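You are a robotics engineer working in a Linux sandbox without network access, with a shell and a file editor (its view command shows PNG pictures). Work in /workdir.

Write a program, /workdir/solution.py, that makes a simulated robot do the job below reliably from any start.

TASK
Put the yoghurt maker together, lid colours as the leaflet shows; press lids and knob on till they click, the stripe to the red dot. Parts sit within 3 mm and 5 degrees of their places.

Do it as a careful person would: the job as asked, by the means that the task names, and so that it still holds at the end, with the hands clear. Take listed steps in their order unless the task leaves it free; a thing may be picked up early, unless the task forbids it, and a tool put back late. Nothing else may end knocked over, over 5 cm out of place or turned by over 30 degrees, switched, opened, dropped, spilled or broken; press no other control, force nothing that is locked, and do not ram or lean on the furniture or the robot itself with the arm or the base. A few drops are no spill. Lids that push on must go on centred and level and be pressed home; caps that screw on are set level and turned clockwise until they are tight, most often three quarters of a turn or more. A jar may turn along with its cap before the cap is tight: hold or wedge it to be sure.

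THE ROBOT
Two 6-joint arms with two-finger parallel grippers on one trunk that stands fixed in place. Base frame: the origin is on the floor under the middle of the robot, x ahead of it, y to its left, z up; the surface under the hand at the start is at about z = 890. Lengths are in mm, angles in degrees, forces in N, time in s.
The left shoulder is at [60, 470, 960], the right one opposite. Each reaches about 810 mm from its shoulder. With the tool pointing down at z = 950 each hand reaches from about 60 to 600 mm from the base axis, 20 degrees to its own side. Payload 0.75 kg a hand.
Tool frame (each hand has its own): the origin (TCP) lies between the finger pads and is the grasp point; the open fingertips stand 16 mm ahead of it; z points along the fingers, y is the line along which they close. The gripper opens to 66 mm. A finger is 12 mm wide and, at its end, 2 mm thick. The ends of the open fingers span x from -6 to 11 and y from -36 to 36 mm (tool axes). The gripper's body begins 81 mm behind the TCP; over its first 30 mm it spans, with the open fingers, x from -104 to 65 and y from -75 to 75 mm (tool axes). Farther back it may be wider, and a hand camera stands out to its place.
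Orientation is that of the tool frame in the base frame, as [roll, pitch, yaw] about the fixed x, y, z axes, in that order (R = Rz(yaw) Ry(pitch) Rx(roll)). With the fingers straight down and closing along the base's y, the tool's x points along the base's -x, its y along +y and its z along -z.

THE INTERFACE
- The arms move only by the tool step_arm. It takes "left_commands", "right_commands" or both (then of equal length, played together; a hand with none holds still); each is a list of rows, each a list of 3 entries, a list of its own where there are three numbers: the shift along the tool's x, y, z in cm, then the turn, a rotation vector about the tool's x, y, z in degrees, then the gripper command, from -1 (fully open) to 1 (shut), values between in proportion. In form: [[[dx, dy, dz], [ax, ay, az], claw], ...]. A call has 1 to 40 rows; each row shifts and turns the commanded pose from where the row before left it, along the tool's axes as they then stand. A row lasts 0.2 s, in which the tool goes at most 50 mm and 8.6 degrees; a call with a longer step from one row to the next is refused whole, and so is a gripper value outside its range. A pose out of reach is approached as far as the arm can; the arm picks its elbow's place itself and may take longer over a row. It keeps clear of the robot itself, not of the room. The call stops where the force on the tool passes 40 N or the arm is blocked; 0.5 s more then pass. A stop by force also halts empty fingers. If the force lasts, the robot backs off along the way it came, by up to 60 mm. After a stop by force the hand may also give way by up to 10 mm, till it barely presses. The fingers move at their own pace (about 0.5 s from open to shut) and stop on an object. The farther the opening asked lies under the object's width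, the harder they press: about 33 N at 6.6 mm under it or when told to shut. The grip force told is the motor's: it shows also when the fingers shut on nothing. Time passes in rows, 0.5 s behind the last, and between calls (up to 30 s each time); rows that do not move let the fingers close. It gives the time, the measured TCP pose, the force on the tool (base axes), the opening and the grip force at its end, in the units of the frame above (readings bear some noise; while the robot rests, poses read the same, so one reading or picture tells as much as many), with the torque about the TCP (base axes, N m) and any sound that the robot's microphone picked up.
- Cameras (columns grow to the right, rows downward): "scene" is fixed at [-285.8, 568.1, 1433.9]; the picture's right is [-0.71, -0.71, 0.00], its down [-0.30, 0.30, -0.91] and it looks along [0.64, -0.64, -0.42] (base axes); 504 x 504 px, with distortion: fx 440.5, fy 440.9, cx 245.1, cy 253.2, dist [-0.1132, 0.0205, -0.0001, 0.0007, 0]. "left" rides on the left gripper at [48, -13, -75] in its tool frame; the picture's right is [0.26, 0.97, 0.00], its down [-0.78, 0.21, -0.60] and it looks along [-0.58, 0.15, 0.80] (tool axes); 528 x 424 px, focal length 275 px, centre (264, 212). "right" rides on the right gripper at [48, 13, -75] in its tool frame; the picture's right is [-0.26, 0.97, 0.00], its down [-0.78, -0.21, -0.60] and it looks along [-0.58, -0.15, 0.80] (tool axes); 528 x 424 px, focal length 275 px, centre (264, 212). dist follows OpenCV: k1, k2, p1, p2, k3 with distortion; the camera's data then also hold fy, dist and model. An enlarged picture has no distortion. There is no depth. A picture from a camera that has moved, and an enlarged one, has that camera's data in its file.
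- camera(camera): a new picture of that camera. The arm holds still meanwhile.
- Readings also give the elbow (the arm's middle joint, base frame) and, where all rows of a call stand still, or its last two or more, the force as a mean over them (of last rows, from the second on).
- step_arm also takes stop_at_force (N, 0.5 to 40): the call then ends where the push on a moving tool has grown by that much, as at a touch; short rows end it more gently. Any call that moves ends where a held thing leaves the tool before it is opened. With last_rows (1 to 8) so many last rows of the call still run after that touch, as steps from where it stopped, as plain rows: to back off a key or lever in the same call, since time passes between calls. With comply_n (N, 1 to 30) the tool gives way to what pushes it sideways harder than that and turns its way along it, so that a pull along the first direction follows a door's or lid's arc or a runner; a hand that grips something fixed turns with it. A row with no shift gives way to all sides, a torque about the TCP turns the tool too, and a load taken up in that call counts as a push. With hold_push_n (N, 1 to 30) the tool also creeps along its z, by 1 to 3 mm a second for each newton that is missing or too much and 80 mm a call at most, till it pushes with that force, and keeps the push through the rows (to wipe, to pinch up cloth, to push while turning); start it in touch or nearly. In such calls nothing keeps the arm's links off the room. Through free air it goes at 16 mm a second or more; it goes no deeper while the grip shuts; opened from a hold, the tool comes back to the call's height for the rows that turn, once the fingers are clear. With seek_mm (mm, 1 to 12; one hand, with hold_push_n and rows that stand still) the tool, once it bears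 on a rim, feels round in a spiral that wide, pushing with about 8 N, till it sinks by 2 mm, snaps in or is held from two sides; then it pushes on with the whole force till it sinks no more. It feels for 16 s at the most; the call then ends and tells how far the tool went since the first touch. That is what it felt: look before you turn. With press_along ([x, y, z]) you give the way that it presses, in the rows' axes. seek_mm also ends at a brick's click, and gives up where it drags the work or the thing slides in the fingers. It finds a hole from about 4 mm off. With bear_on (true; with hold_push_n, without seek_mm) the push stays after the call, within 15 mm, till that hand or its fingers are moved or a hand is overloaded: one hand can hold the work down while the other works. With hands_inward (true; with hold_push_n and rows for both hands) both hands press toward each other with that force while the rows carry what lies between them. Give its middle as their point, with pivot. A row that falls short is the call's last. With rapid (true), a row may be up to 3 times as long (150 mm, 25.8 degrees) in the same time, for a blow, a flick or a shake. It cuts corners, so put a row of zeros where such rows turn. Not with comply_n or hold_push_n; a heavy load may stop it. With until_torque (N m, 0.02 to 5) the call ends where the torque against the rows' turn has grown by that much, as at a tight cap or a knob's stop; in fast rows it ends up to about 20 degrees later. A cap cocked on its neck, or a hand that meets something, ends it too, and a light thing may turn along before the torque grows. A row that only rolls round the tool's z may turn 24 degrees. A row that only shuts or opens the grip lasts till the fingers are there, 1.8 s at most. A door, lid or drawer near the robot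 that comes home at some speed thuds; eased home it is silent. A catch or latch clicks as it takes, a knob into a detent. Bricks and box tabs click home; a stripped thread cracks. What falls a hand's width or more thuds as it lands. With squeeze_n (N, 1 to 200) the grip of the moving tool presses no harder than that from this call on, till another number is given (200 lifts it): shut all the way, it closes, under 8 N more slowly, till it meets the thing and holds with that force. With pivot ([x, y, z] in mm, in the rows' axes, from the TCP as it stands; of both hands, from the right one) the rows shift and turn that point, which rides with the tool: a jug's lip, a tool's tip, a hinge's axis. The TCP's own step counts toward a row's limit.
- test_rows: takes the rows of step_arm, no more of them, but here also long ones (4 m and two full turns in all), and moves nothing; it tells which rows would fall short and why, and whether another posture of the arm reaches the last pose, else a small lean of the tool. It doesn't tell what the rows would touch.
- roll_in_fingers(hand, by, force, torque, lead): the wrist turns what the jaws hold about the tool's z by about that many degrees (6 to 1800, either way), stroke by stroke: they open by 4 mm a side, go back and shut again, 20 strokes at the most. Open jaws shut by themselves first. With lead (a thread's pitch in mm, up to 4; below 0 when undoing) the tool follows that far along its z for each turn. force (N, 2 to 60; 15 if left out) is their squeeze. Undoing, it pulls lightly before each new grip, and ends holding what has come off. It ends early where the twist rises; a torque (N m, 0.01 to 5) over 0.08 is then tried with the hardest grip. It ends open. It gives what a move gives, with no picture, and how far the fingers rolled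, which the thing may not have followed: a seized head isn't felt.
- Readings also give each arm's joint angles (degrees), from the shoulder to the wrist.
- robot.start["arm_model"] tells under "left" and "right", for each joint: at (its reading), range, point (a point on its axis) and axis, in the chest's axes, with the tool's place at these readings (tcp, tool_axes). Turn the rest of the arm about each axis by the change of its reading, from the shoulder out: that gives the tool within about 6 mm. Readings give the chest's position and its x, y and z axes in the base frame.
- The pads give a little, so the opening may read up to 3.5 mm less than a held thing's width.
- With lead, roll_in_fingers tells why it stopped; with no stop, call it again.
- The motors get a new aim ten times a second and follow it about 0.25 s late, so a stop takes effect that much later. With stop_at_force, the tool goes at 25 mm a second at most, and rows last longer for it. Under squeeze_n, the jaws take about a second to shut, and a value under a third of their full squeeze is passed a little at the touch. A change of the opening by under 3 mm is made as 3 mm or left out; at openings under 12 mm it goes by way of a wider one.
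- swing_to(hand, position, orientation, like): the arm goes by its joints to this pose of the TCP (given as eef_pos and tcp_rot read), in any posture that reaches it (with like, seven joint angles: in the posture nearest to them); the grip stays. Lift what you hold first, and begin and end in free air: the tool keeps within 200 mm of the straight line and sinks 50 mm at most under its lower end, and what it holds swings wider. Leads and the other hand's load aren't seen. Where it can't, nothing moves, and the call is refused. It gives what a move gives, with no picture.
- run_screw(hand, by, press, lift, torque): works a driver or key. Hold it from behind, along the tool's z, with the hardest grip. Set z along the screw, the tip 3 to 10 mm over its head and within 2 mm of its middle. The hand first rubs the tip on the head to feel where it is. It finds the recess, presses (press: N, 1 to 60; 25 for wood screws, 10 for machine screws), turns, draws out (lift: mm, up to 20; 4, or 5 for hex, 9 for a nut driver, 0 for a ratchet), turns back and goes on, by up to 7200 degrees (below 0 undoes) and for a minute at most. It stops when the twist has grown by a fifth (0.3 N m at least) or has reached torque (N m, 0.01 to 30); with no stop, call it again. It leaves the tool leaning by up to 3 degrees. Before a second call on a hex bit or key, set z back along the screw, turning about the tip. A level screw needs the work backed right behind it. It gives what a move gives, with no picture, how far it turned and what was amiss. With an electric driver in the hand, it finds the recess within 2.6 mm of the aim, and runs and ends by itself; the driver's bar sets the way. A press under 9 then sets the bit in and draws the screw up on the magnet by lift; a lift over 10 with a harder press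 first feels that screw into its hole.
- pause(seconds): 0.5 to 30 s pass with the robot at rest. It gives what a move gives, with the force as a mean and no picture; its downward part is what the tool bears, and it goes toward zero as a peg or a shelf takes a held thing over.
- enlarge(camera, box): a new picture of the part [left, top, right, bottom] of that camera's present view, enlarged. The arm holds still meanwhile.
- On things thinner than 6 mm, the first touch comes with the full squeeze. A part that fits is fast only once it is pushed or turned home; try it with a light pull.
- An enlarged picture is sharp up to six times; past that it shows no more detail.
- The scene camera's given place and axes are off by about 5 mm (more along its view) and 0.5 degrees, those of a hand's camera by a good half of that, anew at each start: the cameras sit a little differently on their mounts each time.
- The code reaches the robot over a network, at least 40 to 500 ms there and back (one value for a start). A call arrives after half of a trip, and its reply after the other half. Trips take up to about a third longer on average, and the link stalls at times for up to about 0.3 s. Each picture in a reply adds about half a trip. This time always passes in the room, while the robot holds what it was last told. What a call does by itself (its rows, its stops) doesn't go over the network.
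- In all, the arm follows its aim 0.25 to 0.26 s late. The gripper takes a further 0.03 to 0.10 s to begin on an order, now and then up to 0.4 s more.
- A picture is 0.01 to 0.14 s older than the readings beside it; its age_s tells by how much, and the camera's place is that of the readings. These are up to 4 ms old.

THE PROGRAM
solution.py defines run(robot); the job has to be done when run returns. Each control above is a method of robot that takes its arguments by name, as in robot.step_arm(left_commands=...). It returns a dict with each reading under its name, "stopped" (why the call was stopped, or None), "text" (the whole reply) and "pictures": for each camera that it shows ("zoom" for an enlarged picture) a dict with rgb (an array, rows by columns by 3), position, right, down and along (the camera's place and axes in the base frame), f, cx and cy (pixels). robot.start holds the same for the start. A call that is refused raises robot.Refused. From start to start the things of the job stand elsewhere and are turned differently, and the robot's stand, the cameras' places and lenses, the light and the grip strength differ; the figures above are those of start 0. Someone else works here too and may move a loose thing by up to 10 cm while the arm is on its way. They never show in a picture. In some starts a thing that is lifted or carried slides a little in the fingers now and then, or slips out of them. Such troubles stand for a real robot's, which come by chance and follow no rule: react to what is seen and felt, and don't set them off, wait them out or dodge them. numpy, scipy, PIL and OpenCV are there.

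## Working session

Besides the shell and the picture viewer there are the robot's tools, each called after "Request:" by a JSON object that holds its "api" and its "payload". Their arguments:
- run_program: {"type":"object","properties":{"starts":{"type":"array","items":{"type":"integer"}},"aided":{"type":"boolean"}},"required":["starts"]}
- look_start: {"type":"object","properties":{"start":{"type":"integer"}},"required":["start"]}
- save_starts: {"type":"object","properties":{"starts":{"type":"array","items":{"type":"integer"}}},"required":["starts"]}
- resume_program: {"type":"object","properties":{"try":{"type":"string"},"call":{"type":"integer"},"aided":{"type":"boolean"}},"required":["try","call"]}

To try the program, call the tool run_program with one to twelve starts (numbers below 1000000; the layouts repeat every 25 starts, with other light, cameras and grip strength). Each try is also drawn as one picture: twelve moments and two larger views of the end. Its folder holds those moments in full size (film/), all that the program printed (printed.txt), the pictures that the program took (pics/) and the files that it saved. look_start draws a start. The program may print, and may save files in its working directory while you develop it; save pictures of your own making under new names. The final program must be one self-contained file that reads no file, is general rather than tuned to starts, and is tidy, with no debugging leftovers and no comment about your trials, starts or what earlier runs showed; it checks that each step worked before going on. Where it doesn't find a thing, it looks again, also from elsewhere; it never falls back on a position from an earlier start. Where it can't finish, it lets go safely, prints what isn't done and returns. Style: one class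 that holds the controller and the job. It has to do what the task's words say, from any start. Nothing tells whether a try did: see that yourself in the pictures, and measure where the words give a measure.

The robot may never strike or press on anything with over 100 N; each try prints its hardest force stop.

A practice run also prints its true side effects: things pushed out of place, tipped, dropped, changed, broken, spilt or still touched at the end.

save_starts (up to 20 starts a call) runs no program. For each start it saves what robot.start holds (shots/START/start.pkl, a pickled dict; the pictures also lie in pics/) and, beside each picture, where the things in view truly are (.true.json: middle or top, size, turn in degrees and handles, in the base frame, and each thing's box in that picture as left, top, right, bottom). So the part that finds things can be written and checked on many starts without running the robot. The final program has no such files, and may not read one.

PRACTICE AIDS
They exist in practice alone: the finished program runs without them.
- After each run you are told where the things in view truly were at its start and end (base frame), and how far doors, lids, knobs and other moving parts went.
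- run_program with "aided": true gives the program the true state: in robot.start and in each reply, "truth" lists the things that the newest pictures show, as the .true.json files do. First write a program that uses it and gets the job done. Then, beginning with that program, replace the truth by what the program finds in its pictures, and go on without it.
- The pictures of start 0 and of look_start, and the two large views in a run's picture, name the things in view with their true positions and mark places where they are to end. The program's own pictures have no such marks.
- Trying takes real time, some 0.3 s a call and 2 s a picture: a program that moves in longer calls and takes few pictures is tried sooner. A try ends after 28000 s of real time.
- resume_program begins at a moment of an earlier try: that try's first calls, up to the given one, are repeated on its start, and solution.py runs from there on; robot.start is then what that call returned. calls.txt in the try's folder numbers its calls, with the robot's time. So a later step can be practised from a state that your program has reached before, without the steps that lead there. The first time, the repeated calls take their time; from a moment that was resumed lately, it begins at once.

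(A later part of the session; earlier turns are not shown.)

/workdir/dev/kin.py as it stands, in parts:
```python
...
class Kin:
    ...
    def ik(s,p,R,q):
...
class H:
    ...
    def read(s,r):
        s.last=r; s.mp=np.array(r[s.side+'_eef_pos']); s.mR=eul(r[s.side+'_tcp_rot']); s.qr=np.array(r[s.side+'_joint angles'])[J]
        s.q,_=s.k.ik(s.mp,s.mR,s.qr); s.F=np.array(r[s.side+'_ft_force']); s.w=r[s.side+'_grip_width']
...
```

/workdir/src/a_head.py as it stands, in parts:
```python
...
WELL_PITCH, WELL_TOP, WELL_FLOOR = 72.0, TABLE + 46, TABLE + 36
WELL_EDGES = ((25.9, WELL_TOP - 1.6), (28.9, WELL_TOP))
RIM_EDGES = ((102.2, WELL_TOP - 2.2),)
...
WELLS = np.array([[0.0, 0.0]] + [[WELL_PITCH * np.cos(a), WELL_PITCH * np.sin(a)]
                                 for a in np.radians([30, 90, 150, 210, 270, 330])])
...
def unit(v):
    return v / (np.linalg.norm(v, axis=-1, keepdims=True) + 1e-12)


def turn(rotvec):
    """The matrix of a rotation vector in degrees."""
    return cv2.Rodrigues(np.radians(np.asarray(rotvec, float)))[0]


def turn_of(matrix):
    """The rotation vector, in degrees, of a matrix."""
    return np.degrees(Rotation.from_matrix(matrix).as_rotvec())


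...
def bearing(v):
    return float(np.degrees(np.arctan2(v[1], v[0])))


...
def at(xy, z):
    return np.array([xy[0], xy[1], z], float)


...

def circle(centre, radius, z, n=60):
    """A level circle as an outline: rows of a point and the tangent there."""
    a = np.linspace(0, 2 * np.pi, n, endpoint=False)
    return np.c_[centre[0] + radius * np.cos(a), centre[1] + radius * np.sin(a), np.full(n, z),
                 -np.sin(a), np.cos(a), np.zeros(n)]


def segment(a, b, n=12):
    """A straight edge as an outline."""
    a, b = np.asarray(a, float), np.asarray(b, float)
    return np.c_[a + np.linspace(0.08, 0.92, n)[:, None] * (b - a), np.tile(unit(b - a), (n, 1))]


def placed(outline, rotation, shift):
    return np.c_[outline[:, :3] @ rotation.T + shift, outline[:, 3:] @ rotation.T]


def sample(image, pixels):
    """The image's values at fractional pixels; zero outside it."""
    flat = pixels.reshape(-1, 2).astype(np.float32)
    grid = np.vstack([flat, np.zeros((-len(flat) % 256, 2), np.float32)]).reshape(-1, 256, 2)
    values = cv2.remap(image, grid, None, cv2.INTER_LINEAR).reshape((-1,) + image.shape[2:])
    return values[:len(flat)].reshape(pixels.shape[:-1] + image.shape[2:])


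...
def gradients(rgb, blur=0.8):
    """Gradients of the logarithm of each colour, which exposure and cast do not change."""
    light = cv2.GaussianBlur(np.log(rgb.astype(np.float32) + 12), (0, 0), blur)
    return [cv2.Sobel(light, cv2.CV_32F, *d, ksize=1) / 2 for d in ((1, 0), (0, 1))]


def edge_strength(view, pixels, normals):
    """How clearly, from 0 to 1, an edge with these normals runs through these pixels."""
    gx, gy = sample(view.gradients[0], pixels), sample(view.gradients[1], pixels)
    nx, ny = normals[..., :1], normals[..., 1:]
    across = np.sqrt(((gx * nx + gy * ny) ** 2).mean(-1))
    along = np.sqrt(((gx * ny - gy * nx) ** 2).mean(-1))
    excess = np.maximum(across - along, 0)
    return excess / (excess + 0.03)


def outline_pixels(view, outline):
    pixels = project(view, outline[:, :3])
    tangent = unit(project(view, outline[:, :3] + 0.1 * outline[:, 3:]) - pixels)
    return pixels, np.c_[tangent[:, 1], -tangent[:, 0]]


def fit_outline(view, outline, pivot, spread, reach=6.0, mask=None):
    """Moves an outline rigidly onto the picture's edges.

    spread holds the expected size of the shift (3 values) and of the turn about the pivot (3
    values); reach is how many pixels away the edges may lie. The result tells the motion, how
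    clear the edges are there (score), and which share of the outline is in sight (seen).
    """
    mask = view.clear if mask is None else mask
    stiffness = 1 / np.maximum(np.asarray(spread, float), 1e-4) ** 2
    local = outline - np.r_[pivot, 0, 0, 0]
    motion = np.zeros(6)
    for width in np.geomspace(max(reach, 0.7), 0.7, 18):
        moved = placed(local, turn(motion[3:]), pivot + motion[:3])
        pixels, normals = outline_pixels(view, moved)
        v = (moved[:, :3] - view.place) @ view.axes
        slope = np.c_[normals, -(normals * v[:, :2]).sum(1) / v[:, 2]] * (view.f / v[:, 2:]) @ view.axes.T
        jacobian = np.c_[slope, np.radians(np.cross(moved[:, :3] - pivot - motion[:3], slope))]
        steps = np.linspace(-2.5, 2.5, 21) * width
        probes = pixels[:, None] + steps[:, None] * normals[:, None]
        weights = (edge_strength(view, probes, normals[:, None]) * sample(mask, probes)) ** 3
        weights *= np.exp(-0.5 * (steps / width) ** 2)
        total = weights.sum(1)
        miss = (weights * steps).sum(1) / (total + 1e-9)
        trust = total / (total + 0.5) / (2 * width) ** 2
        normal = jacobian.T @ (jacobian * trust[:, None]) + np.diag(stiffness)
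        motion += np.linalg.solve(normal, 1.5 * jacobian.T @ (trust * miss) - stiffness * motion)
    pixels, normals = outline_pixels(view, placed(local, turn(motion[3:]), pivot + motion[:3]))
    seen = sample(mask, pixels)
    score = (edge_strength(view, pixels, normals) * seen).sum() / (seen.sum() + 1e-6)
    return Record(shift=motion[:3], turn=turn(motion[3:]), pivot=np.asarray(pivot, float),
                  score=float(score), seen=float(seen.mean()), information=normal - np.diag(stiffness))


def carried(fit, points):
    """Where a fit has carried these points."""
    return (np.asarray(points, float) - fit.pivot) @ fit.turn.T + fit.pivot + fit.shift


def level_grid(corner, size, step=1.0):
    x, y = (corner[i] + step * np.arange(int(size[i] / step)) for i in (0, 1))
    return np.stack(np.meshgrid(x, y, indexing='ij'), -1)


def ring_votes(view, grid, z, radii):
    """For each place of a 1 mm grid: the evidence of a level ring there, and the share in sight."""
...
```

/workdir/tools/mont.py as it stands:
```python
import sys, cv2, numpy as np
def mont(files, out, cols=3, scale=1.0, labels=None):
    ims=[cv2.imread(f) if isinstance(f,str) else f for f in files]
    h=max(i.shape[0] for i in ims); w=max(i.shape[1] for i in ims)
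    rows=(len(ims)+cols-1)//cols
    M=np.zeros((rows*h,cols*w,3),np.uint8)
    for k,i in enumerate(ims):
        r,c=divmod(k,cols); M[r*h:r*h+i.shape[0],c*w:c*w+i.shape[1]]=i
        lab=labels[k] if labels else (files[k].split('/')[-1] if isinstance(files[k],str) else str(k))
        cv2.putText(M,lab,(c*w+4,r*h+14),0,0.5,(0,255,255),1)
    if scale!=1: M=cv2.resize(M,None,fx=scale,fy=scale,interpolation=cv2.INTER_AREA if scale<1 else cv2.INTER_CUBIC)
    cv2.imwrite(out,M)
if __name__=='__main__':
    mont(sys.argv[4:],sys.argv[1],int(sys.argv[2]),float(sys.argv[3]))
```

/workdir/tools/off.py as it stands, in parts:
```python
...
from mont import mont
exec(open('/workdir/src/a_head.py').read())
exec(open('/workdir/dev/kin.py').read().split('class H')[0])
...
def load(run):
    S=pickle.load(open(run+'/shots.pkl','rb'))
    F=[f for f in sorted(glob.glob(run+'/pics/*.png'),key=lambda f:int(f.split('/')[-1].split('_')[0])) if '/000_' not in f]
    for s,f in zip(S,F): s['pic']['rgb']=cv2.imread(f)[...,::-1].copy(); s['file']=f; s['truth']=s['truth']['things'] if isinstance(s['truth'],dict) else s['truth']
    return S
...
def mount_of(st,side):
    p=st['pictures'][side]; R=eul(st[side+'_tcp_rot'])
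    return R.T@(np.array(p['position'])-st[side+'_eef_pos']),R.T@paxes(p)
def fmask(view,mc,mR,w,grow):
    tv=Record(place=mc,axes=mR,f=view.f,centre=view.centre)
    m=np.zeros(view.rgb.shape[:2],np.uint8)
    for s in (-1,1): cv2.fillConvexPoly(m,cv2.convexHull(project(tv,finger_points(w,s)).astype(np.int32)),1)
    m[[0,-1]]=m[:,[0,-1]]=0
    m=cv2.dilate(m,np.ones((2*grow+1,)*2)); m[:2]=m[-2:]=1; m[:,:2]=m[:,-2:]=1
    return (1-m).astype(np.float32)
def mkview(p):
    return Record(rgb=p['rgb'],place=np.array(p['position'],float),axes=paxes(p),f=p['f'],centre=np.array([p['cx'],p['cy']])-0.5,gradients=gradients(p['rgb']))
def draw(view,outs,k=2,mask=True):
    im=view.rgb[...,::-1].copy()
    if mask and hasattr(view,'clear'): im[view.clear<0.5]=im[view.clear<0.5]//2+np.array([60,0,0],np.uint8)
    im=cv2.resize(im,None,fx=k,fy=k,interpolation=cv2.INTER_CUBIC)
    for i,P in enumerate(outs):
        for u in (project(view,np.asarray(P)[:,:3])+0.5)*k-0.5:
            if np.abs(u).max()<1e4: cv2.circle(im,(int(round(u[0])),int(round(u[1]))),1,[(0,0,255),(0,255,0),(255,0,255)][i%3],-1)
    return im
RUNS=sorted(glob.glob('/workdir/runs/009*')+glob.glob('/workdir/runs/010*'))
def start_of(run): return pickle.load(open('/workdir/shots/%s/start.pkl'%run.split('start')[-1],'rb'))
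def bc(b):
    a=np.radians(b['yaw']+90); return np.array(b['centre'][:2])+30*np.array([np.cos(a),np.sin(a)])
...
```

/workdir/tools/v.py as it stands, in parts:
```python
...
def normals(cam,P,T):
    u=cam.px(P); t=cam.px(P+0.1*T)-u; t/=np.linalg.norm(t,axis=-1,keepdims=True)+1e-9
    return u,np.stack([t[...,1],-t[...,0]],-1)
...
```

View /workdir/view/a.png

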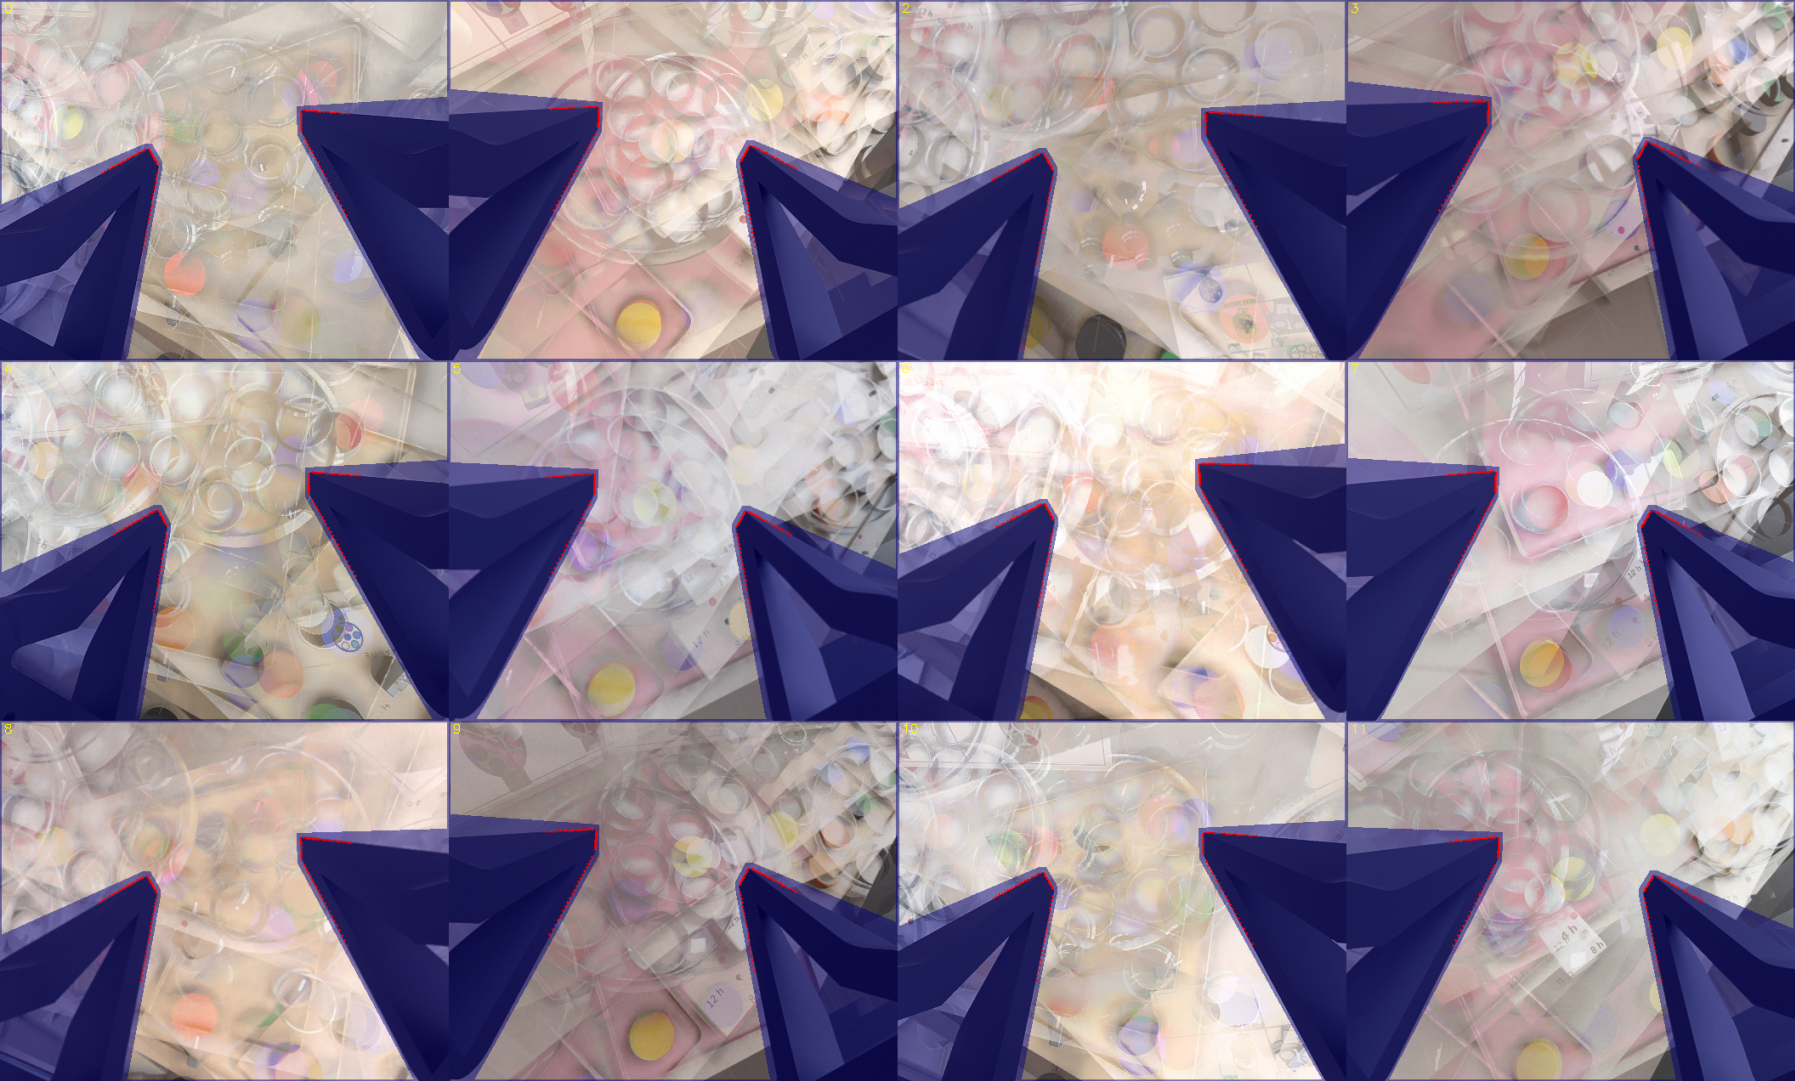

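```bash
cd /workdir && cat >> tools/off.py <<'EOF'
def wells_at(c,yaw): return np.array(c[:2])+WELLS@turn([0,0,yaw])[:2,:2].T
def base_outline(c,yaw):
    o=[circle(w,r,z,40) for w in wells_at(c,yaw) for r,z in WELL_EDGES]+[circle(c,r,z,120) for r,z in RIM_EDGES]
    return np.vstack(o)
def find_base(v,around,half=170):
    n=half+80
    grid=level_grid((around[0]-n,around[1]-n),(2*n,2*n))
    votes,seen=ring_votes(v,grid,WELL_TOP,(25.5,27.5,29))
    votes=cv2.GaussianBlur(cv2.dilate(votes,np.ones((3,3))),(0,0),1.0)
    best=(-1,)
    for yaw in range(-30,30,2):
      for sc in (0.95,1,1.05):
        offs=np.round(sc*wells_at((0,0),yaw)).astype(int)
        tot=sum(votes[80+a:80+a+2*half,80+b:80+b+2*half] for a,b in offs)
        i=np.unravel_index(tot.argmax(),tot.shape)
        if tot[i]>best[0]: best=(tot[i],grid[80+i[0],80+i[1]],yaw,sc)
    return best
EOF
cat > tools/t5.py <<'EOF'
exec(open('/workdir/tools/off.py').read())
M=pickle.load(open('view/mounts.pkl','rb')); D={}; ims=[]
for run in RUNS:
    S=load(run); st=start_of(run); print(run[-10:])
    for side in ('right','left'):
        g=np.array([s['mR'].T@(np.array(s['pic']['position'])-s['mp']) for s in S if s['side']==side])
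        mc,mR=mount_of(st,side); c,cR=M[run,side]; k=Kin(st,side)
        print('  mount',mc.round(1),g[1:].mean(0).round(1),g[1:].std(0).round(2))
        for s in S:
            if s['side']!=side or s['tag']!='base': continue
            v=mkview(s['pic']); Rt=v.axes@mR.T; p=v.place-Rt@mc; q,_=k.ik(p,Rt,s['q'])
            v.place=p+Rt@c; v.axes=Rt@cR; v.clear=fmask(v,c,cR,s['w'],4)
            b=s['truth'][0]; C=bc(b); t=time.time()
            sc,c0,yaw,scale=find_base(v,(540,-50)); t1=time.time()-t
            o=base_outline(c0,yaw); piv=at(c0,WELL_TOP)
            f=fit_outline(v,o,piv,[10,10,15,5,5,5],reach=6)
            # true camera pose in the frame of the true base
            T=turn([0,0,b['yaw']+90-yaw]); cam=T@(f.turn.T@(v.place-piv-f.shift))+at(C,WELL_TOP); ax=T@f.turn.T@v.axes
            Rtrue=ax@cR.T; ptrue=cam-Rtrue@c
            az=bearing(p-k.sh); Z=turn([0,0,az])
            print('   ',side[0],'vote %.2f sc %.2f score %.2f seen %.2f'%(sc,scale,f.score,f.seen),'q',q.round(0),'dp',(Z.T@(ptrue-p)).round(1),'dr',(Z.T@turn_of(Rtrue@Rt.T)).round(2),'lag',(s['qc']-s['q']).round(1)) if run in RUNS[:3] else 0
            D.setdefault((run,side),[]).append(dict(q=q,qc=s['qc'],p=p,R=Rt,pt=ptrue,Rtrue=Rtrue,score=f.score,vote=sc,seen=f.seen,C=C,cam=cam,ax=ax,info=f.information))
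            if f.score<0.4 or len(ims)<2: ims.append(draw(v,[carried(f,o[:,:3])],1))
        d=D[run,side]; print('   ',side,'score',np.round([x['score'] for x in d],2),'vote',np.round([x['vote'] for x in d],1),'dp',np.mean([x['pt']-x['p'] for x in d],0).round(1),'dr',np.mean([turn_of(x['Rtrue']@x['R'].T) for x in d],0).round(1))
pickle.dump(D,open('view/basefits.pkl','wb')); print(t1,len(ims))
mont(ims[:12],'view/a.png',4,0.85)
EOF
python3 tools/t5.py
```

```text
009_start1
  mount [ 48.2  12.  -75.2] [ 48.3  13.5 -75.3] [0.29 0.17 0.17]
    r vote 3.92 sc 0.95 score 0.59 seen 0.84 q [ 43.  25.  63.   9.  55. 165.] dp [5.6 5.  7.4] dr [ 2.88  0.46 -2.17] lag [-0.3  0.1 -0.   0.9  0.  -0.7]
    r vote 3.71 sc 0.95 score 0.56 seen 0.74 q [ 44.  29.  67.   9.  50. 164.] dp [-1.1  9.9  5.3] dr [-0.38 -3.   -2.94] lag [-0.3  0.1  0.5  0.8 -0.2 -0.5]
    r vote 3.72 sc 0.95 score 0.65 seen 0.77 q [ 39.  30.  68.  11.  45. 163.] dp [1.3 5.7 4.1] dr [ 2.12 -1.25 -2.57] lag [-0.4  0.4  0.7  0.6 -0.9 -0.7]
    r vote 3.20 sc 0.95 score 0.52 seen 0.63 q [ 47.  30.  69.  11.  44. 162.] dp [0.4 8.2 6.3] dr [ 0.03 -2.33 -2.94] lag [-0.2 -0.2 -0.4  0.8 -0.1 -0.5]
    r vote 3.13 sc 0.95 score 0.61 seen 0.60 q [ 44.  27.  67.   5.  62. 166.] dp [0.9 8.9 2.9] dr [ 0.8  -2.17 -2.81] lag [-0.2 -2.2  0.1  0.3 -0.3  0.1]
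    r vote 3.52 sc 0.95 score 0.60 seen 0.68 q [ 43.  33.  64.  14.  40. 160.] dp [3.7 4.7 8.4] dr [ 2.42  1.28 -2.2 ] lag [-0.2  0.1  0.   0.8 -1.  -0.8]
    r vote 3.67 sc 0.95 score 0.56 seen 0.74 q [ 43.  30.  66.   8.  51. 164.] dp [-0.6  9.4  6.4] dr [-0.4  -2.47 -2.9 ] lag [ 0.  -2.7  1.5  0.6 -0.7 -0.3]
    right score [0.59 0.56 0.65 0.52 0.61 0.6  0.56] vote [3.9 3.7 3.7 3.2 3.1 3.5 3.7] dp [-4.3  6.2  5.8] dr [ 1.7 -0.2 -2.6]
  mount [ 47.7 -13.3 -74.7] [ 48.7 -12.8 -74.2] [0.22 0.13 0.15]
    l vote 4.30 sc 0.95 score 0.64 seen 0.83 q [ 45.  15.  88.  24.  26. 150.] dp [10.3  0.5  6.1] dr [ 1.84  2.99 -1.83] lag [-0.1 -1.7 -0.   1.6 -0.  -1.1]
    l vote 3.92 sc 0.95 score 0.64 seen 0.76 q [ 47.  19.  84.  26.  25. 148.] dp [ 9.6 -0.5  4.9] dr [ 2.07  3.08 -1.85] lag [-0.   0.1 -0.5  1.2 -0.3 -0.8]
    l vote 3.99 sc 0.95 score 0.64 seen 0.75 q [ 49.  20.  85.  20.  28. 153.] dp [ 3.3 -1.8 -0.1] dr [ 2.46  0.5  -1.56] lag [-0.1 -0.   0.5  1.8 -0.1 -1.2]
    left score [0.64 0.64 0.64] vote [4.3 3.9 4. ] dp [ 4.6 -6.2  3.6] dr [ 3.  -0.2 -1.7]
09_start10
  mount [ 49.4  12.4 -75.5] [ 48.   12.3 -75.8] [0.4  0.28 0.15]
    r vote 4.32 sc 0.95 score 0.56 seen 0.87 q [ 34.  36.  44.   8.  62. 166.] dp [7.  0.3 7.9] dr [-0.55  2.54  1.1 ] lag [ 0.1  0.1 -0.2  0.1 -0.2 -0. ]
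    r vote 4.11 sc 0.95 score 0.59 seen 0.74 q [ 34.  40.  48.   8.  58. 166.] dp [1.1 1.1 4.2] dr [-1.68  0.03  0.41] lag [ 0.1 -0.3  0.9  0.1 -0.3 -0.2]
    r vote 3.94 sc 0.95 score 0.66 seen 0.77 q [ 30.  40.  50.   9.  53. 165.] dp [ 2.7 -1.5  1.6] dr [0.43 0.77 0.67] lag [-0.3 -1.1  1.3  0.6 -0.8 -0.4]
    r vote 3.61 sc 0.95 score 0.54 seen 0.66 q [ 38.  40.  50.   9.  53. 165.] dp [ 2.7 -2.1  5.4] dr [-0.92  0.52  0.32] lag [ 0.1 -1.3  1.   0.2 -0.5 -0.2]
    r vote 3.10 sc 0.95 score 0.56 seen 0.57 q [ 35.  38.  50.   5.  69. 168.] dp [0.8 1.9 4.3] dr [-1.62 -0.4   0.73] lag [-0.2 -2.6  0.3 -0.   0.1 -0.1]
    r vote 3.86 sc 0.95 score 0.57 seen 0.70 q [ 34.  45.  44.  12.  48. 163.] dp [ 4.4 -3.   5. ] dr [0.34 2.45 0.74] lag [ 0.  -0.6  0.7  0.1 -0.9 -0.2]
    r vote 4.09 sc 0.95 score 0.57 seen 0.74 q [ 34.  40.  48.   8.  58. 166.] dp [1.8 0.2 5.6] dr [-1.21  0.9   0.54] lag [ 0.4 -2.3  0.3 -0.  -0.2  0.1]
    right score [0.56 0.59 0.66 0.54 0.56 0.57 0.57] vote [4.3 4.1 3.9 3.6 3.1 3.9 4.1] dp [2.6 1.4 4.9] dr [-1.2  0.3  0.6]
  mount [ 48.8 -13.4 -74.6] [ 48.3 -11.8 -74.6] [0.26 0.1  0.12]
    l vote 4.57 sc 0.95 score 0.63 seen 0.87 q [ 42.  40.  46.  16.  41. 160.] dp [ 8.3 15.8  2.7] dr [-5.67  4.93 -0.02] lag [ 0.2 -0.5  0.3  0.5 -1.1 -0.2]
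    l vote 4.16 sc 1.05 score 0.64 seen 0.81 q [ 44.  41.  49.  17.  38. 159.] dp [ 4.7 11.6 -1. ] dr [-3.83  3.72  0.17] lag [ 0.  -0.3  0.5  0.8 -0.5 -0.3]
    l vote 3.60 sc 1.05 score 0.57 seen 0.66 q [ 46.  44.  44.  14.  44. 161.] dp [ 0.3  6.  -0.5] dr [-0.38  1.74  0.79] lag [ 0.1  0.2 -0.8  0.2 -0.2  0.4]
    left score [0.63 0.64 0.57] vote [4.6 4.2 3.6] dp [11.2  4.5  0.4] dr [0.2 4.8 0.3]
009_start5
  mount [ 47.3  13.5 -75.4] [ 49.3  12.7 -74.5] [0.19 0.25 0.31]
    r vote 4.55 sc 0.95 score 0.62 seen 0.87 q [ 41.  37.  43.   8.  63. 166.] dp [ 2.  -0.1 -2.2] dr [-0.49  0.4  -0.27] lag [ 0.   0.  -0.3  0.4 -0.1  0.1]
    r vote 4.24 sc 0.95 score 0.59 seen 0.75 q [ 41.  41.  46.   8.  59. 166.] dp [1.8 4.4 2.6] dr [-3.58  1.48 -0.52] lag [-0.1  0.1  0.5  0.5 -0.5 -0.6]
    r vote 3.96 sc 1.00 score 0.67 seen 0.76 q [ 37.  41.  49.   9.  54. 165.] dp [ 1.   3.2 -2.8] dr [-1.54  0.11 -0.06] lag [-0.3  0.2  0.5  0.6 -0.6 -0.4]
    r vote 3.62 sc 0.95 score 0.54 seen 0.65 q [ 45.  41.  49.   9.  53. 165.] dp [0.3 0.8 3.1] dr [-2.07  0.66 -0.39] lag [ 0.1 -0.7 -0.8  0.4 -0.1 -0.1]
    r vote 3.38 sc 0.95 score 0.57 seen 0.60 q [ 42.  38.  48.   4.  70. 168.] dp [-0.7  4.1  0.1] dr [-3.64 -0.77 -0.45] lag [-0.3 -2.2 -0.2  0.4 -0.2 -0.2]
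    r vote 3.93 sc 0.95 score 0.56 seen 0.71 q [ 40.  45.  42.  12.  49. 163.] dp [4.7 0.8 4.4] dr [-1.36  3.87 -0.34] lag [ 0.  -0.6  0.8  0.1 -0.7  0.3]
    r vote 4.27 sc 0.95 score 0.58 seen 0.75 q [ 41.  41.  47.   8.  59. 166.] dp [1.4 4.5 2.5] dr [-3.5   1.36 -0.43] lag [ 0.2 -2.1 -0.  -0.1  0.3  0.3]
    right score [0.62 0.59 0.67 0.54 0.57 0.56 0.58] vote [4.6 4.2 4.  3.6 3.4 3.9 4.3] dp [-0.6  2.9  1.1] dr [-2.4 -0.8 -0.4]
  mount [ 48.3 -11.8 -74.4] [ 47.8 -13.5 -74.9] [0.15 0.18 0.23]
    l vote 4.59 sc 1.00 score 0.67 seen 0.84 q [ 41.  21.  78.  22.  30. 153.] dp [ 4.5 -2.4 -0.5] dr [-1.18  0.65  0.19] lag [-0.3  0.2  0.7  1.8 -0.7 -1.5]
    l vote 4.08 sc 1.00 score 0.66 seen 0.77 q [ 43.  25.  74.  23.  28. 152.] dp [ 3.7 -2.2 -1.2] dr [-1.21  0.42  0.27] lag [-0.3  0.2 -0.7  1.9 -0.2 -1.5]
    l vote 3.86 sc 1.00 score 0.61 seen 0.71 q [ 45.  26.  76.  19.  32. 155.] dp [ 2.3 -7.1 -2. ] dr [ 1.64 -0.34  0.97] lag [-0.1  0.3  0.1  0.9 -0.1 -0.4]
    left score [0.67 0.66 0.61] vote [4.6 4.1 3.9] dp [-0.4 -5.2 -1.2] dr [-0.   0.3  0.5]
009_start8
  mount [ 47.8  13.3 -75. ] [ 49.   12.5 -74.5] [0.16 0.19 0.31]
    right score [0.57 0.64 0.66 0.57 0.6  0.58 0.6 ] vote [4.5 4.1 3.8 3.6 3.1 4.  4.1] dp [ 2.8 -5.9  3.1] dr [ 1.2  1.4 -0.8]
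  mount [ 48.3 -12.1 -74.5] [ 47.8 -13.2 -75.1] [0.18 0.15 0.12]
    left score [0.68 0.69 0.71] vote [4.3 3.7 3.6] dp [-1.5 -8.   2.4] dr [-0.5  0.5  1.5]
10_start11
  mount [ 48.9  12.4 -75.1] [ 48.1  12.4 -75.4] [0.25 0.31 0.12]
    right score [0.55 0.57 0.57 0.57 0.57 0.54 0.57] vote [4.4 4.2 4.  3.8 3.4 3.7 4.1] dp [-0.6  8.7  2.7] dr [-4.2 -1.9  1.5]
  mount [ 48.7 -13.1 -74.6] [ 48.2 -12.1 -74.5] [0.22 0.18 0.12]
    left score [0.63 0.63 0.64] vote [4.  3.5 3.4] dp [ 2.7 -5.3 10.7] dr [-1.5 -0.3  1.1]
10_start12
  mount [ 47.3  13.2 -75. ] [ 49.   12.8 -74.6] [0.2  0.22 0.26]
    right score [0.6  0.54 0.53 0.32 0.17 0.56 0.56] vote [4.5 2.2 2.7 1.8 1.  3.7 2.2] dp [28.4 26.7  3.4] dr [ 0.4 -2.2  2.5]
  mount [ 47.9 -12.1 -74.2] [ 48.  -13.3 -74.8] [0.13 0.27 0.2 ]
    left score [0.68 0.35 0.27] vote [2.8 1.9 1.6] dp [29.3 34.3 -7.2] dr [ 1.5 -3.4 -4.9]
10_start14
  mount [ 47.8  11.9 -75.2] [ 48.6  13.8 -75.2] [0.29 0.14 0.28]
    right score [0.57 0.56 0.52 0.58 0.66 0.56 0.53] vote [4.5 4.4 3.8 3.6 3.3 3.9 4.2] dp [-1.9  6.6  1. ] dr [-3.6 -4.7  3.8]
  mount [ 47.4 -13.2 -74.7] [ 48.8 -13.1 -74. ] [0.2  0.27 0.16]
    left score [0.62 0.58 0.54] vote [4.4 4.  3.8] dp [ 2.1 -1.8 -1.8] dr [ 1.4 -0.5 -3.8]
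10_start16
  mount [ 48.4  13.9 -75.5] [ 49.   11.7 -75. ] [0.19 0.18 0.32]
    right score [0.65 0.67 0.69 0.66 0.62 0.6  0.66] vote [4.2 3.8 3.7 3.3 3.1 3.7 3.9] dp [1.5 0.8 2.7] dr [-0.5 -1.5  2.3]
  mount [ 49.2 -12.3 -74.9] [ 47.5 -12.6 -75.1] [0.2  0.22 0.15]
    left score [0.6  0.64 0.65] vote [4.3 3.8 3.6] dp [ 4.9 -5.3  1.8] dr [ 2.8 -0.4 -1.6]
10_start17
  mount [ 47.9  13.7 -75.1] [ 49.   12.4 -74.6] [0.17 0.18 0.31]
    right score [0.56 0.59 0.65 0.53 0.57 0.58 0.59] vote [4.2 4.1 3.9 3.6 3.4 3.8 4.1] dp [0.3 1.4 3.4] dr [-1.3 -1.  -0.2]
  mount [ 48.1 -12.  -74.6] [ 47.8 -13.1 -75.1] [0.1  0.2  0.13]
    left score [0.64 0.65 0.54] vote [4.5 4.3 3.9] dp [6.9 1.  4.2] dr [-1.   3.4  1.3]
10_start18
  mount [ 47.8  13.9 -75.3] [ 49.4  12.5 -74.6] [0.18 0.3  0.26]
    right score [0.61 0.6  0.54 0.55 0.56 0.56 0.59] vote [4.7 4.3 4.  3.7 3.1 4.  4.2] dp [ 1.7 -1.2 -0.6] dr [-4.4 -1.9  2.8]
  mount [ 48.1 -11.9 -74.9] [ 47.7 -13.4 -75.1] [0.17 0.22 0.22]
    left score [0.66 0.65 0.68] vote [4.3 3.8 3.8] dp [8.5 2.  6.9] dr [-1.9  1.8  1.8]
010_start2
  mount [ 49.   13.3 -75.2] [ 48.5  11.8 -75.2] [0.31 0.28 0.32]
    right score [0.58 0.58 0.65 0.59 0.57 0.57 0.63] vote [4.3 4.  4.  3.3 3.1 3.7 4. ] dp [0.9 1.5 2.8] dr [-0.5  0.3 -1.8]
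  mount [ 49.1 -12.5 -74.5] [ 47.8 -12.2 -75.1] [0.11 0.19 0.15]
    left score [0.63 0.62 0.6 ] vote [4.3 3.8 3.7] dp [ 4.4 -4.8  9.2] dr [-2.5  4.3  4. ]
010_start7
  mount [ 47.1  12.5 -75.3] [ 49.1  13.5 -74.8] [0.19 0.24 0.34]
    right score [0.58 0.58 0.67 0.53 0.68 0.57 0.57] vote [4.4 4.2 4.  3.5 3.5 3.8 4.2] dp [-4.9  8.7 -0.7] dr [-2.8 -1.9 -1.9]
  mount [ 47.6 -12.5 -74.9] [ 48.4 -13.6 -74.4] [0.17 0.13 0.17]
    left score [0.65 0.62 0.65] vote [4.3 3.9 4. ] dp [ 9.3  4.4 11.1] dr [-2.9  3.5  2.6]
0.0668790340423584 6
```

```bash
cd /workdir && cat > tools/t6.py <<'EOF'
exec(open('/workdir/tools/off.py').read())
M=pickle.load(open('view/mounts.pkl','rb')); ims=[]
run=RUNS[0]; S=load(run); st=start_of(run); side='right'
mc,mR=mount_of(st,side); c,cR=M[run,side]; k=Kin(st,side)
for s in [s for s in S if s['side']==side and s['tag']=='base'][:6]:
    v=mkview(s['pic']); Rt=v.axes@mR.T; p=v.place-Rt@mc
    v.place=p+Rt@c; v.axes=Rt@cR; v.clear=fmask(v,c,cR,s['w'],4)
    sc,c0,yaw,scale=find_base(v,(540,-50))
    o=base_outline(c0,yaw); piv=at(c0,WELL_TOP); R=np.eye(3); out=[]
    for reach in (6,4,3,2,2):
        f=fit_outline(v,o,piv,[10,10,15,5,5,5],reach=reach); o=placed(o-np.r_[piv,0,0,0],f.turn,piv+f.shift); piv=piv+f.shift; R=f.turn@R
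        out.append('%s %.1f %.3f'%(turn_of(R).round(1),piv[2],f.score))
    print(*out,sep=' | ')
    ims.append(draw(v,[o],2))
mont(ims[:2],'view/a.png',2,0.9)
EOF
python3 tools/t6.py
```

```text
[-1.6 -2.4  0.2] 929.1 0.594 | [-1.6 -2.5  0.1] 929.0 0.597 | [-1.6 -2.4  0.1] 929.0 0.598 | [-1.5 -2.4  0.1] 928.9 0.601 | [-1.5 -2.5  0.1] 928.9 0.603
[-1.9  2.3  0.9] 929.7 0.556 | [-2.1  2.5  1. ] 930.0 0.565 | [-2.1  2.5  1. ] 930.1 0.565 | [-2.   2.5  1. ] 930.2 0.566 | [-2.   2.5  1. ] 930.2 0.567
[-2.4 -0.5  0.6] 930.4 0.654 | [-2.5 -0.4  0.6] 930.5 0.661 | [-2.5 -0.4  0.6] 930.5 0.662 | [-2.5 -0.4  0.6] 930.5 0.662 | [-2.5 -0.4  0.6] 930.5 0.662
[-1.8  1.4 -1.1] 929.3 0.525 | [-4.3  1.8 -0.9] 930.8 0.573 | [-4.3  1.8 -0.9] 930.8 0.574 | [-4.3  1.8 -0.9] 930.8 0.576 | [-4.3  1.8 -0.9] 930.8 0.576
[-2.1  0.9  0.8] 931.1 0.609 | [-2.3 -0.1  0.6] 932.3 0.653 | [-2.3 -0.1  0.6] 932.3 0.653 | [-2.3 -0.1  0.6] 932.3 0.653 | [-2.3 -0.1  0.6] 932.3 0.653
[-0.7 -2.6  0.2] 927.3 0.596 | [-0.6 -2.7  0.2] 927.1 0.594 | [-0.7 -2.6  0.2] 927.2 0.596 | [-0.7 -2.5  0.2] 927.2 0.596 | [-0.7 -2.5  0.2] 927.2 0.597
```

View /workdir/view/a.png

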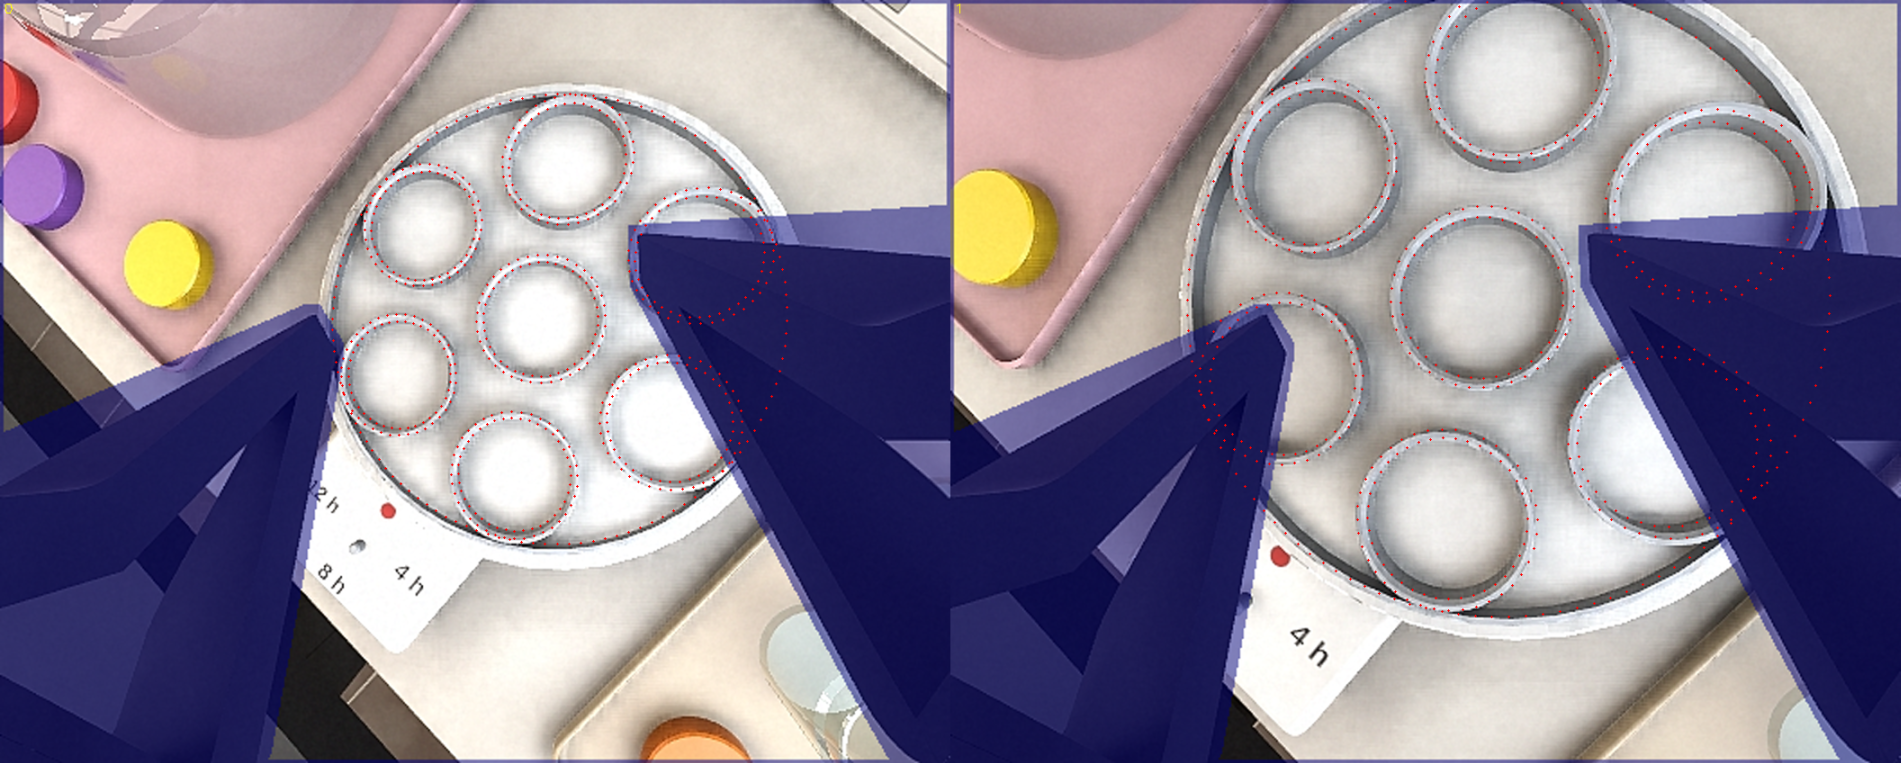

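```bash
cd /workdir && python3 - <<'EOF'
s=open('src/a_head.py').read()
s=s.replace('''def circle(centre, radius, z, n=60):
    """A level circle as an outline: rows of a point and the tangent there."""
    a = np.linspace(0, 2 * np.pi, n, endpoint=False)
    return np.c_[centre[0] + radius * np.cos(a), centre[1] + radius * np.sin(a), np.full(n, z),
                 -np.sin(a), np.cos(a), np.zeros(n)]


def segment(a, b, n=12):
    """A straight edge as an outline."""
    a, b = np.asarray(a, float), np.asarray(b, float)
    return np.c_[a + np.linspace(0.08, 0.92, n)[:, None] * (b - a), np.tile(unit(b - a), (n, 1))]


def placed(outline, rotation, shift):
    return np.c_[outline[:, :3] @ rotation.T + shift, outline[:, 3:] @ rotation.T]
''','''def circle(centre, radius, z, n=60, bright=0):
    """A level circle as an outline.

    An outline's rows hold a point, the tangent there, and the brighter side: 1 for the right of
    the tangent (a circle's outside), -1 for the left, 0 where it is not known.
    """
    a = np.linspace(0, 2 * np.pi, n, endpoint=False)
    return np.c_[centre[0] + radius * np.cos(a), centre[1] + radius * np.sin(a), np.full(n, z),
                 -np.sin(a), np.cos(a), np.zeros(n), np.full(n, bright)]


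def segment(a, b, n=12, bright=0):
    """A straight edge as an outline."""
    a, b = np.asarray(a, float), np.asarray(b, float)
    points = a + np.linspace(0.08, 0.92, n)[:, None] * (b - a)
    return np.c_[points, np.tile(unit(b - a), (n, 1)), np.full(n, bright)]


def placed(outline, rotation, shift, pivot=0.0):
    """The outline turned about the pivot, then shifted."""
    points = (outline[:, :3] - pivot) @ rotation.T + pivot + shift
    return np.c_[points, outline[:, 3:6] @ rotation.T, outline[:, 6]]


def facing(outline, place):
    """For the points of a circle: the slope at which its outer wall is seen from the place."""
    to_place = place - outline[:, :3]
    return (to_place[:, 0] * outline[:, 4] - to_place[:, 1] * outline[:, 3]) / to_place[:, 2]
''')
s=s.replace('''def edge_strength(view, pixels, normals):
    """How clearly, from 0 to 1, an edge with these normals runs through these pixels."""
    gx, gy = sample(view.gradients[0], pixels), sample(view.gradients[1], pixels)
    nx, ny = normals[..., :1], normals[..., 1:]
    across = np.sqrt(((gx * nx + gy * ny) ** 2).mean(-1))
    along = np.sqrt(((gx * ny - gy * nx) ** 2).mean(-1))
    excess = np.maximum(across - along, 0)
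    return excess / (excess + 0.03)
''','''def edge_strength(view, pixels, normals, bright):
    """How clearly, from 0 to 1, edges with these normals and bright sides run through the pixels."""
    gx, gy = sample(view.gradients[0], pixels), sample(view.gradients[1], pixels)
    nx, ny = normals[..., :1], normals[..., 1:]
    across, along = gx * nx + gy * ny, gx * ny - gy * nx
    either = np.sqrt((across ** 2).mean(-1)) - np.sqrt((along ** 2).mean(-1))
    one_way = bright * across.mean(-1) - np.abs(along.mean(-1))
    excess = np.maximum(np.where(bright == 0, either, one_way), 0)
    return excess / (excess + 0.03)
''')
s=s.replace("0.1 * outline[:, 3:]) - pixels)\n    return pixels, np.c_[tangent[:, 1], -tangent[:, 0]]","0.1 * outline[:, 3:6]) - pixels)\n    return pixels, np.c_[-tangent[:, 1], tangent[:, 0]]")
s=s.replace("    local = outline - np.r_[pivot, 0, 0, 0]\n","    bright = outline[:, 6]\n")
s=s.replace("placed(local, turn(motion[3:]), pivot + motion[:3])","placed(outline, turn(motion[3:]), motion[:3], pivot)")
s=s.replace("edge_strength(view, probes, normals[:, None])","edge_strength(view, probes, normals[:, None], bright[:, None])")
s=s.replace("edge_strength(view, pixels, normals) * seen","edge_strength(view, pixels, normals, bright) * seen")
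open('src/a_head.py','w').write(s)
s=open('tools/off.py').read()
s=s.replace('''def base_outline(c,yaw):
    o=[circle(w,r,z,40) for w in wells_at(c,yaw) for r,z in WELL_EDGES]+[circle(c,r,z,120) for r,z in RIM_EDGES]
    return np.vstack(o)''','''GEO=dict(ri=25.9,zi=934.4,ro=28.9,zo=936,zf=926,rr=102.2,zr=933.8)
def base_parts(c,yaw,place,G=GEO):
    o={k:[] for k in ('in','out','fin','fout','rim','frim')}
    for w in wells_at(c,yaw):
        o['in'].append(circle(w,G['ri'],G['zi'],40,1)); o['out'].append(circle(w,G['ro'],G['zo'],40,-1))
        f=circle(w,G['ri'],G['zf'],40,-1); o['fin'].append(f[facing(f,place)<-0.15])
        f=circle(w,G['ro'],G['zf'],40,1); o['fout'].append(f[facing(f,place)>0.15])
    o['rim'].append(circle(c,G['rr'],G['zr'],120,1))
    f=circle(c,G['rr'],G['zf'],120,-1); d=np.linalg.norm(f[:,None,:2]-wells_at(c,yaw),axis=2).min(1); o['frim'].append(f[(facing(f,place)<-0.15)&(d>38)])
    return {k:np.vstack(v) for k,v in o.items()}
def base_outline(c,yaw,place,G=GEO): return np.vstack(list(base_parts(c,yaw,place,G).values()))''')
open('tools/off.py','w').write(s)
s=open('tools/t6.py').read()
s=s.replace('base_outline(c0,yaw)','base_outline(c0,yaw,v.place)').replace('placed(o-np.r_[piv,0,0,0],f.turn,piv+f.shift)','placed(o,f.turn,f.shift,piv)').replace('[:6]','[:7]')
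open('tools/t6.py','w').write(s)
EOF
python3 tools/t6.py
```

```text
[-2.3 -0.7  0.4] 932.0 0.646 | [-2.3 -0.7  0.4] 932.0 0.647 | [-2.3 -0.7  0.4] 932.0 0.647 | [-2.3 -0.7  0.4] 932.0 0.646 | [-2.3 -0.7  0.4] 932.0 0.646
[-2.5 -0.5  0.6] 932.3 0.637 | [-2.5 -0.5  0.6] 932.3 0.637 | [-2.5 -0.5  0.6] 932.3 0.637 | [-2.5 -0.5  0.6] 932.3 0.637 | [-2.5 -0.5  0.6] 932.3 0.637
[-2.5 -0.3  0.6] 930.6 0.653 | [-2.5 -0.3  0.6] 930.6 0.653 | [-2.5 -0.3  0.6] 930.6 0.653 | [-2.5 -0.3  0.6] 930.6 0.653 | [-2.5 -0.3  0.6] 930.6 0.653
[-2.4 -0.8 -1.4] 934.0 0.629 | [-2.4 -0.8 -1.4] 934.0 0.629 | [-2.4 -0.8 -1.4] 934.0 0.629 | [-2.4 -0.8 -1.4] 934.0 0.629 | [-2.4 -0.8 -1.4] 934.0 0.629
[-2.2 -0.1  0.6] 932.3 0.631 | [-2.2 -0.1  0.6] 932.3 0.631 | [-2.2 -0.1  0.6] 932.3 0.631 | [-2.3 -0.1  0.6] 932.3 0.631 | [-2.3 -0.1  0.6] 932.3 0.631
[-2.6 -0.7  0.5] 932.6 0.602 | [-2.6 -0.7  0.5] 932.6 0.602 | [-2.6 -0.7  0.5] 932.6 0.602 | [-2.6 -0.7  0.5] 932.6 0.602 | [-2.6 -0.7  0.5] 932.6 0.602
[-2.5 -0.4  0.6] 932.2 0.647 | [-2.5 -0.4  0.6] 932.2 0.647 | [-2.5 -0.4  0.6] 932.2 0.647 | [-2.5 -0.4  0.6] 932.2 0.647 | [-2.5 -0.4  0.6] 932.2 0.647
```

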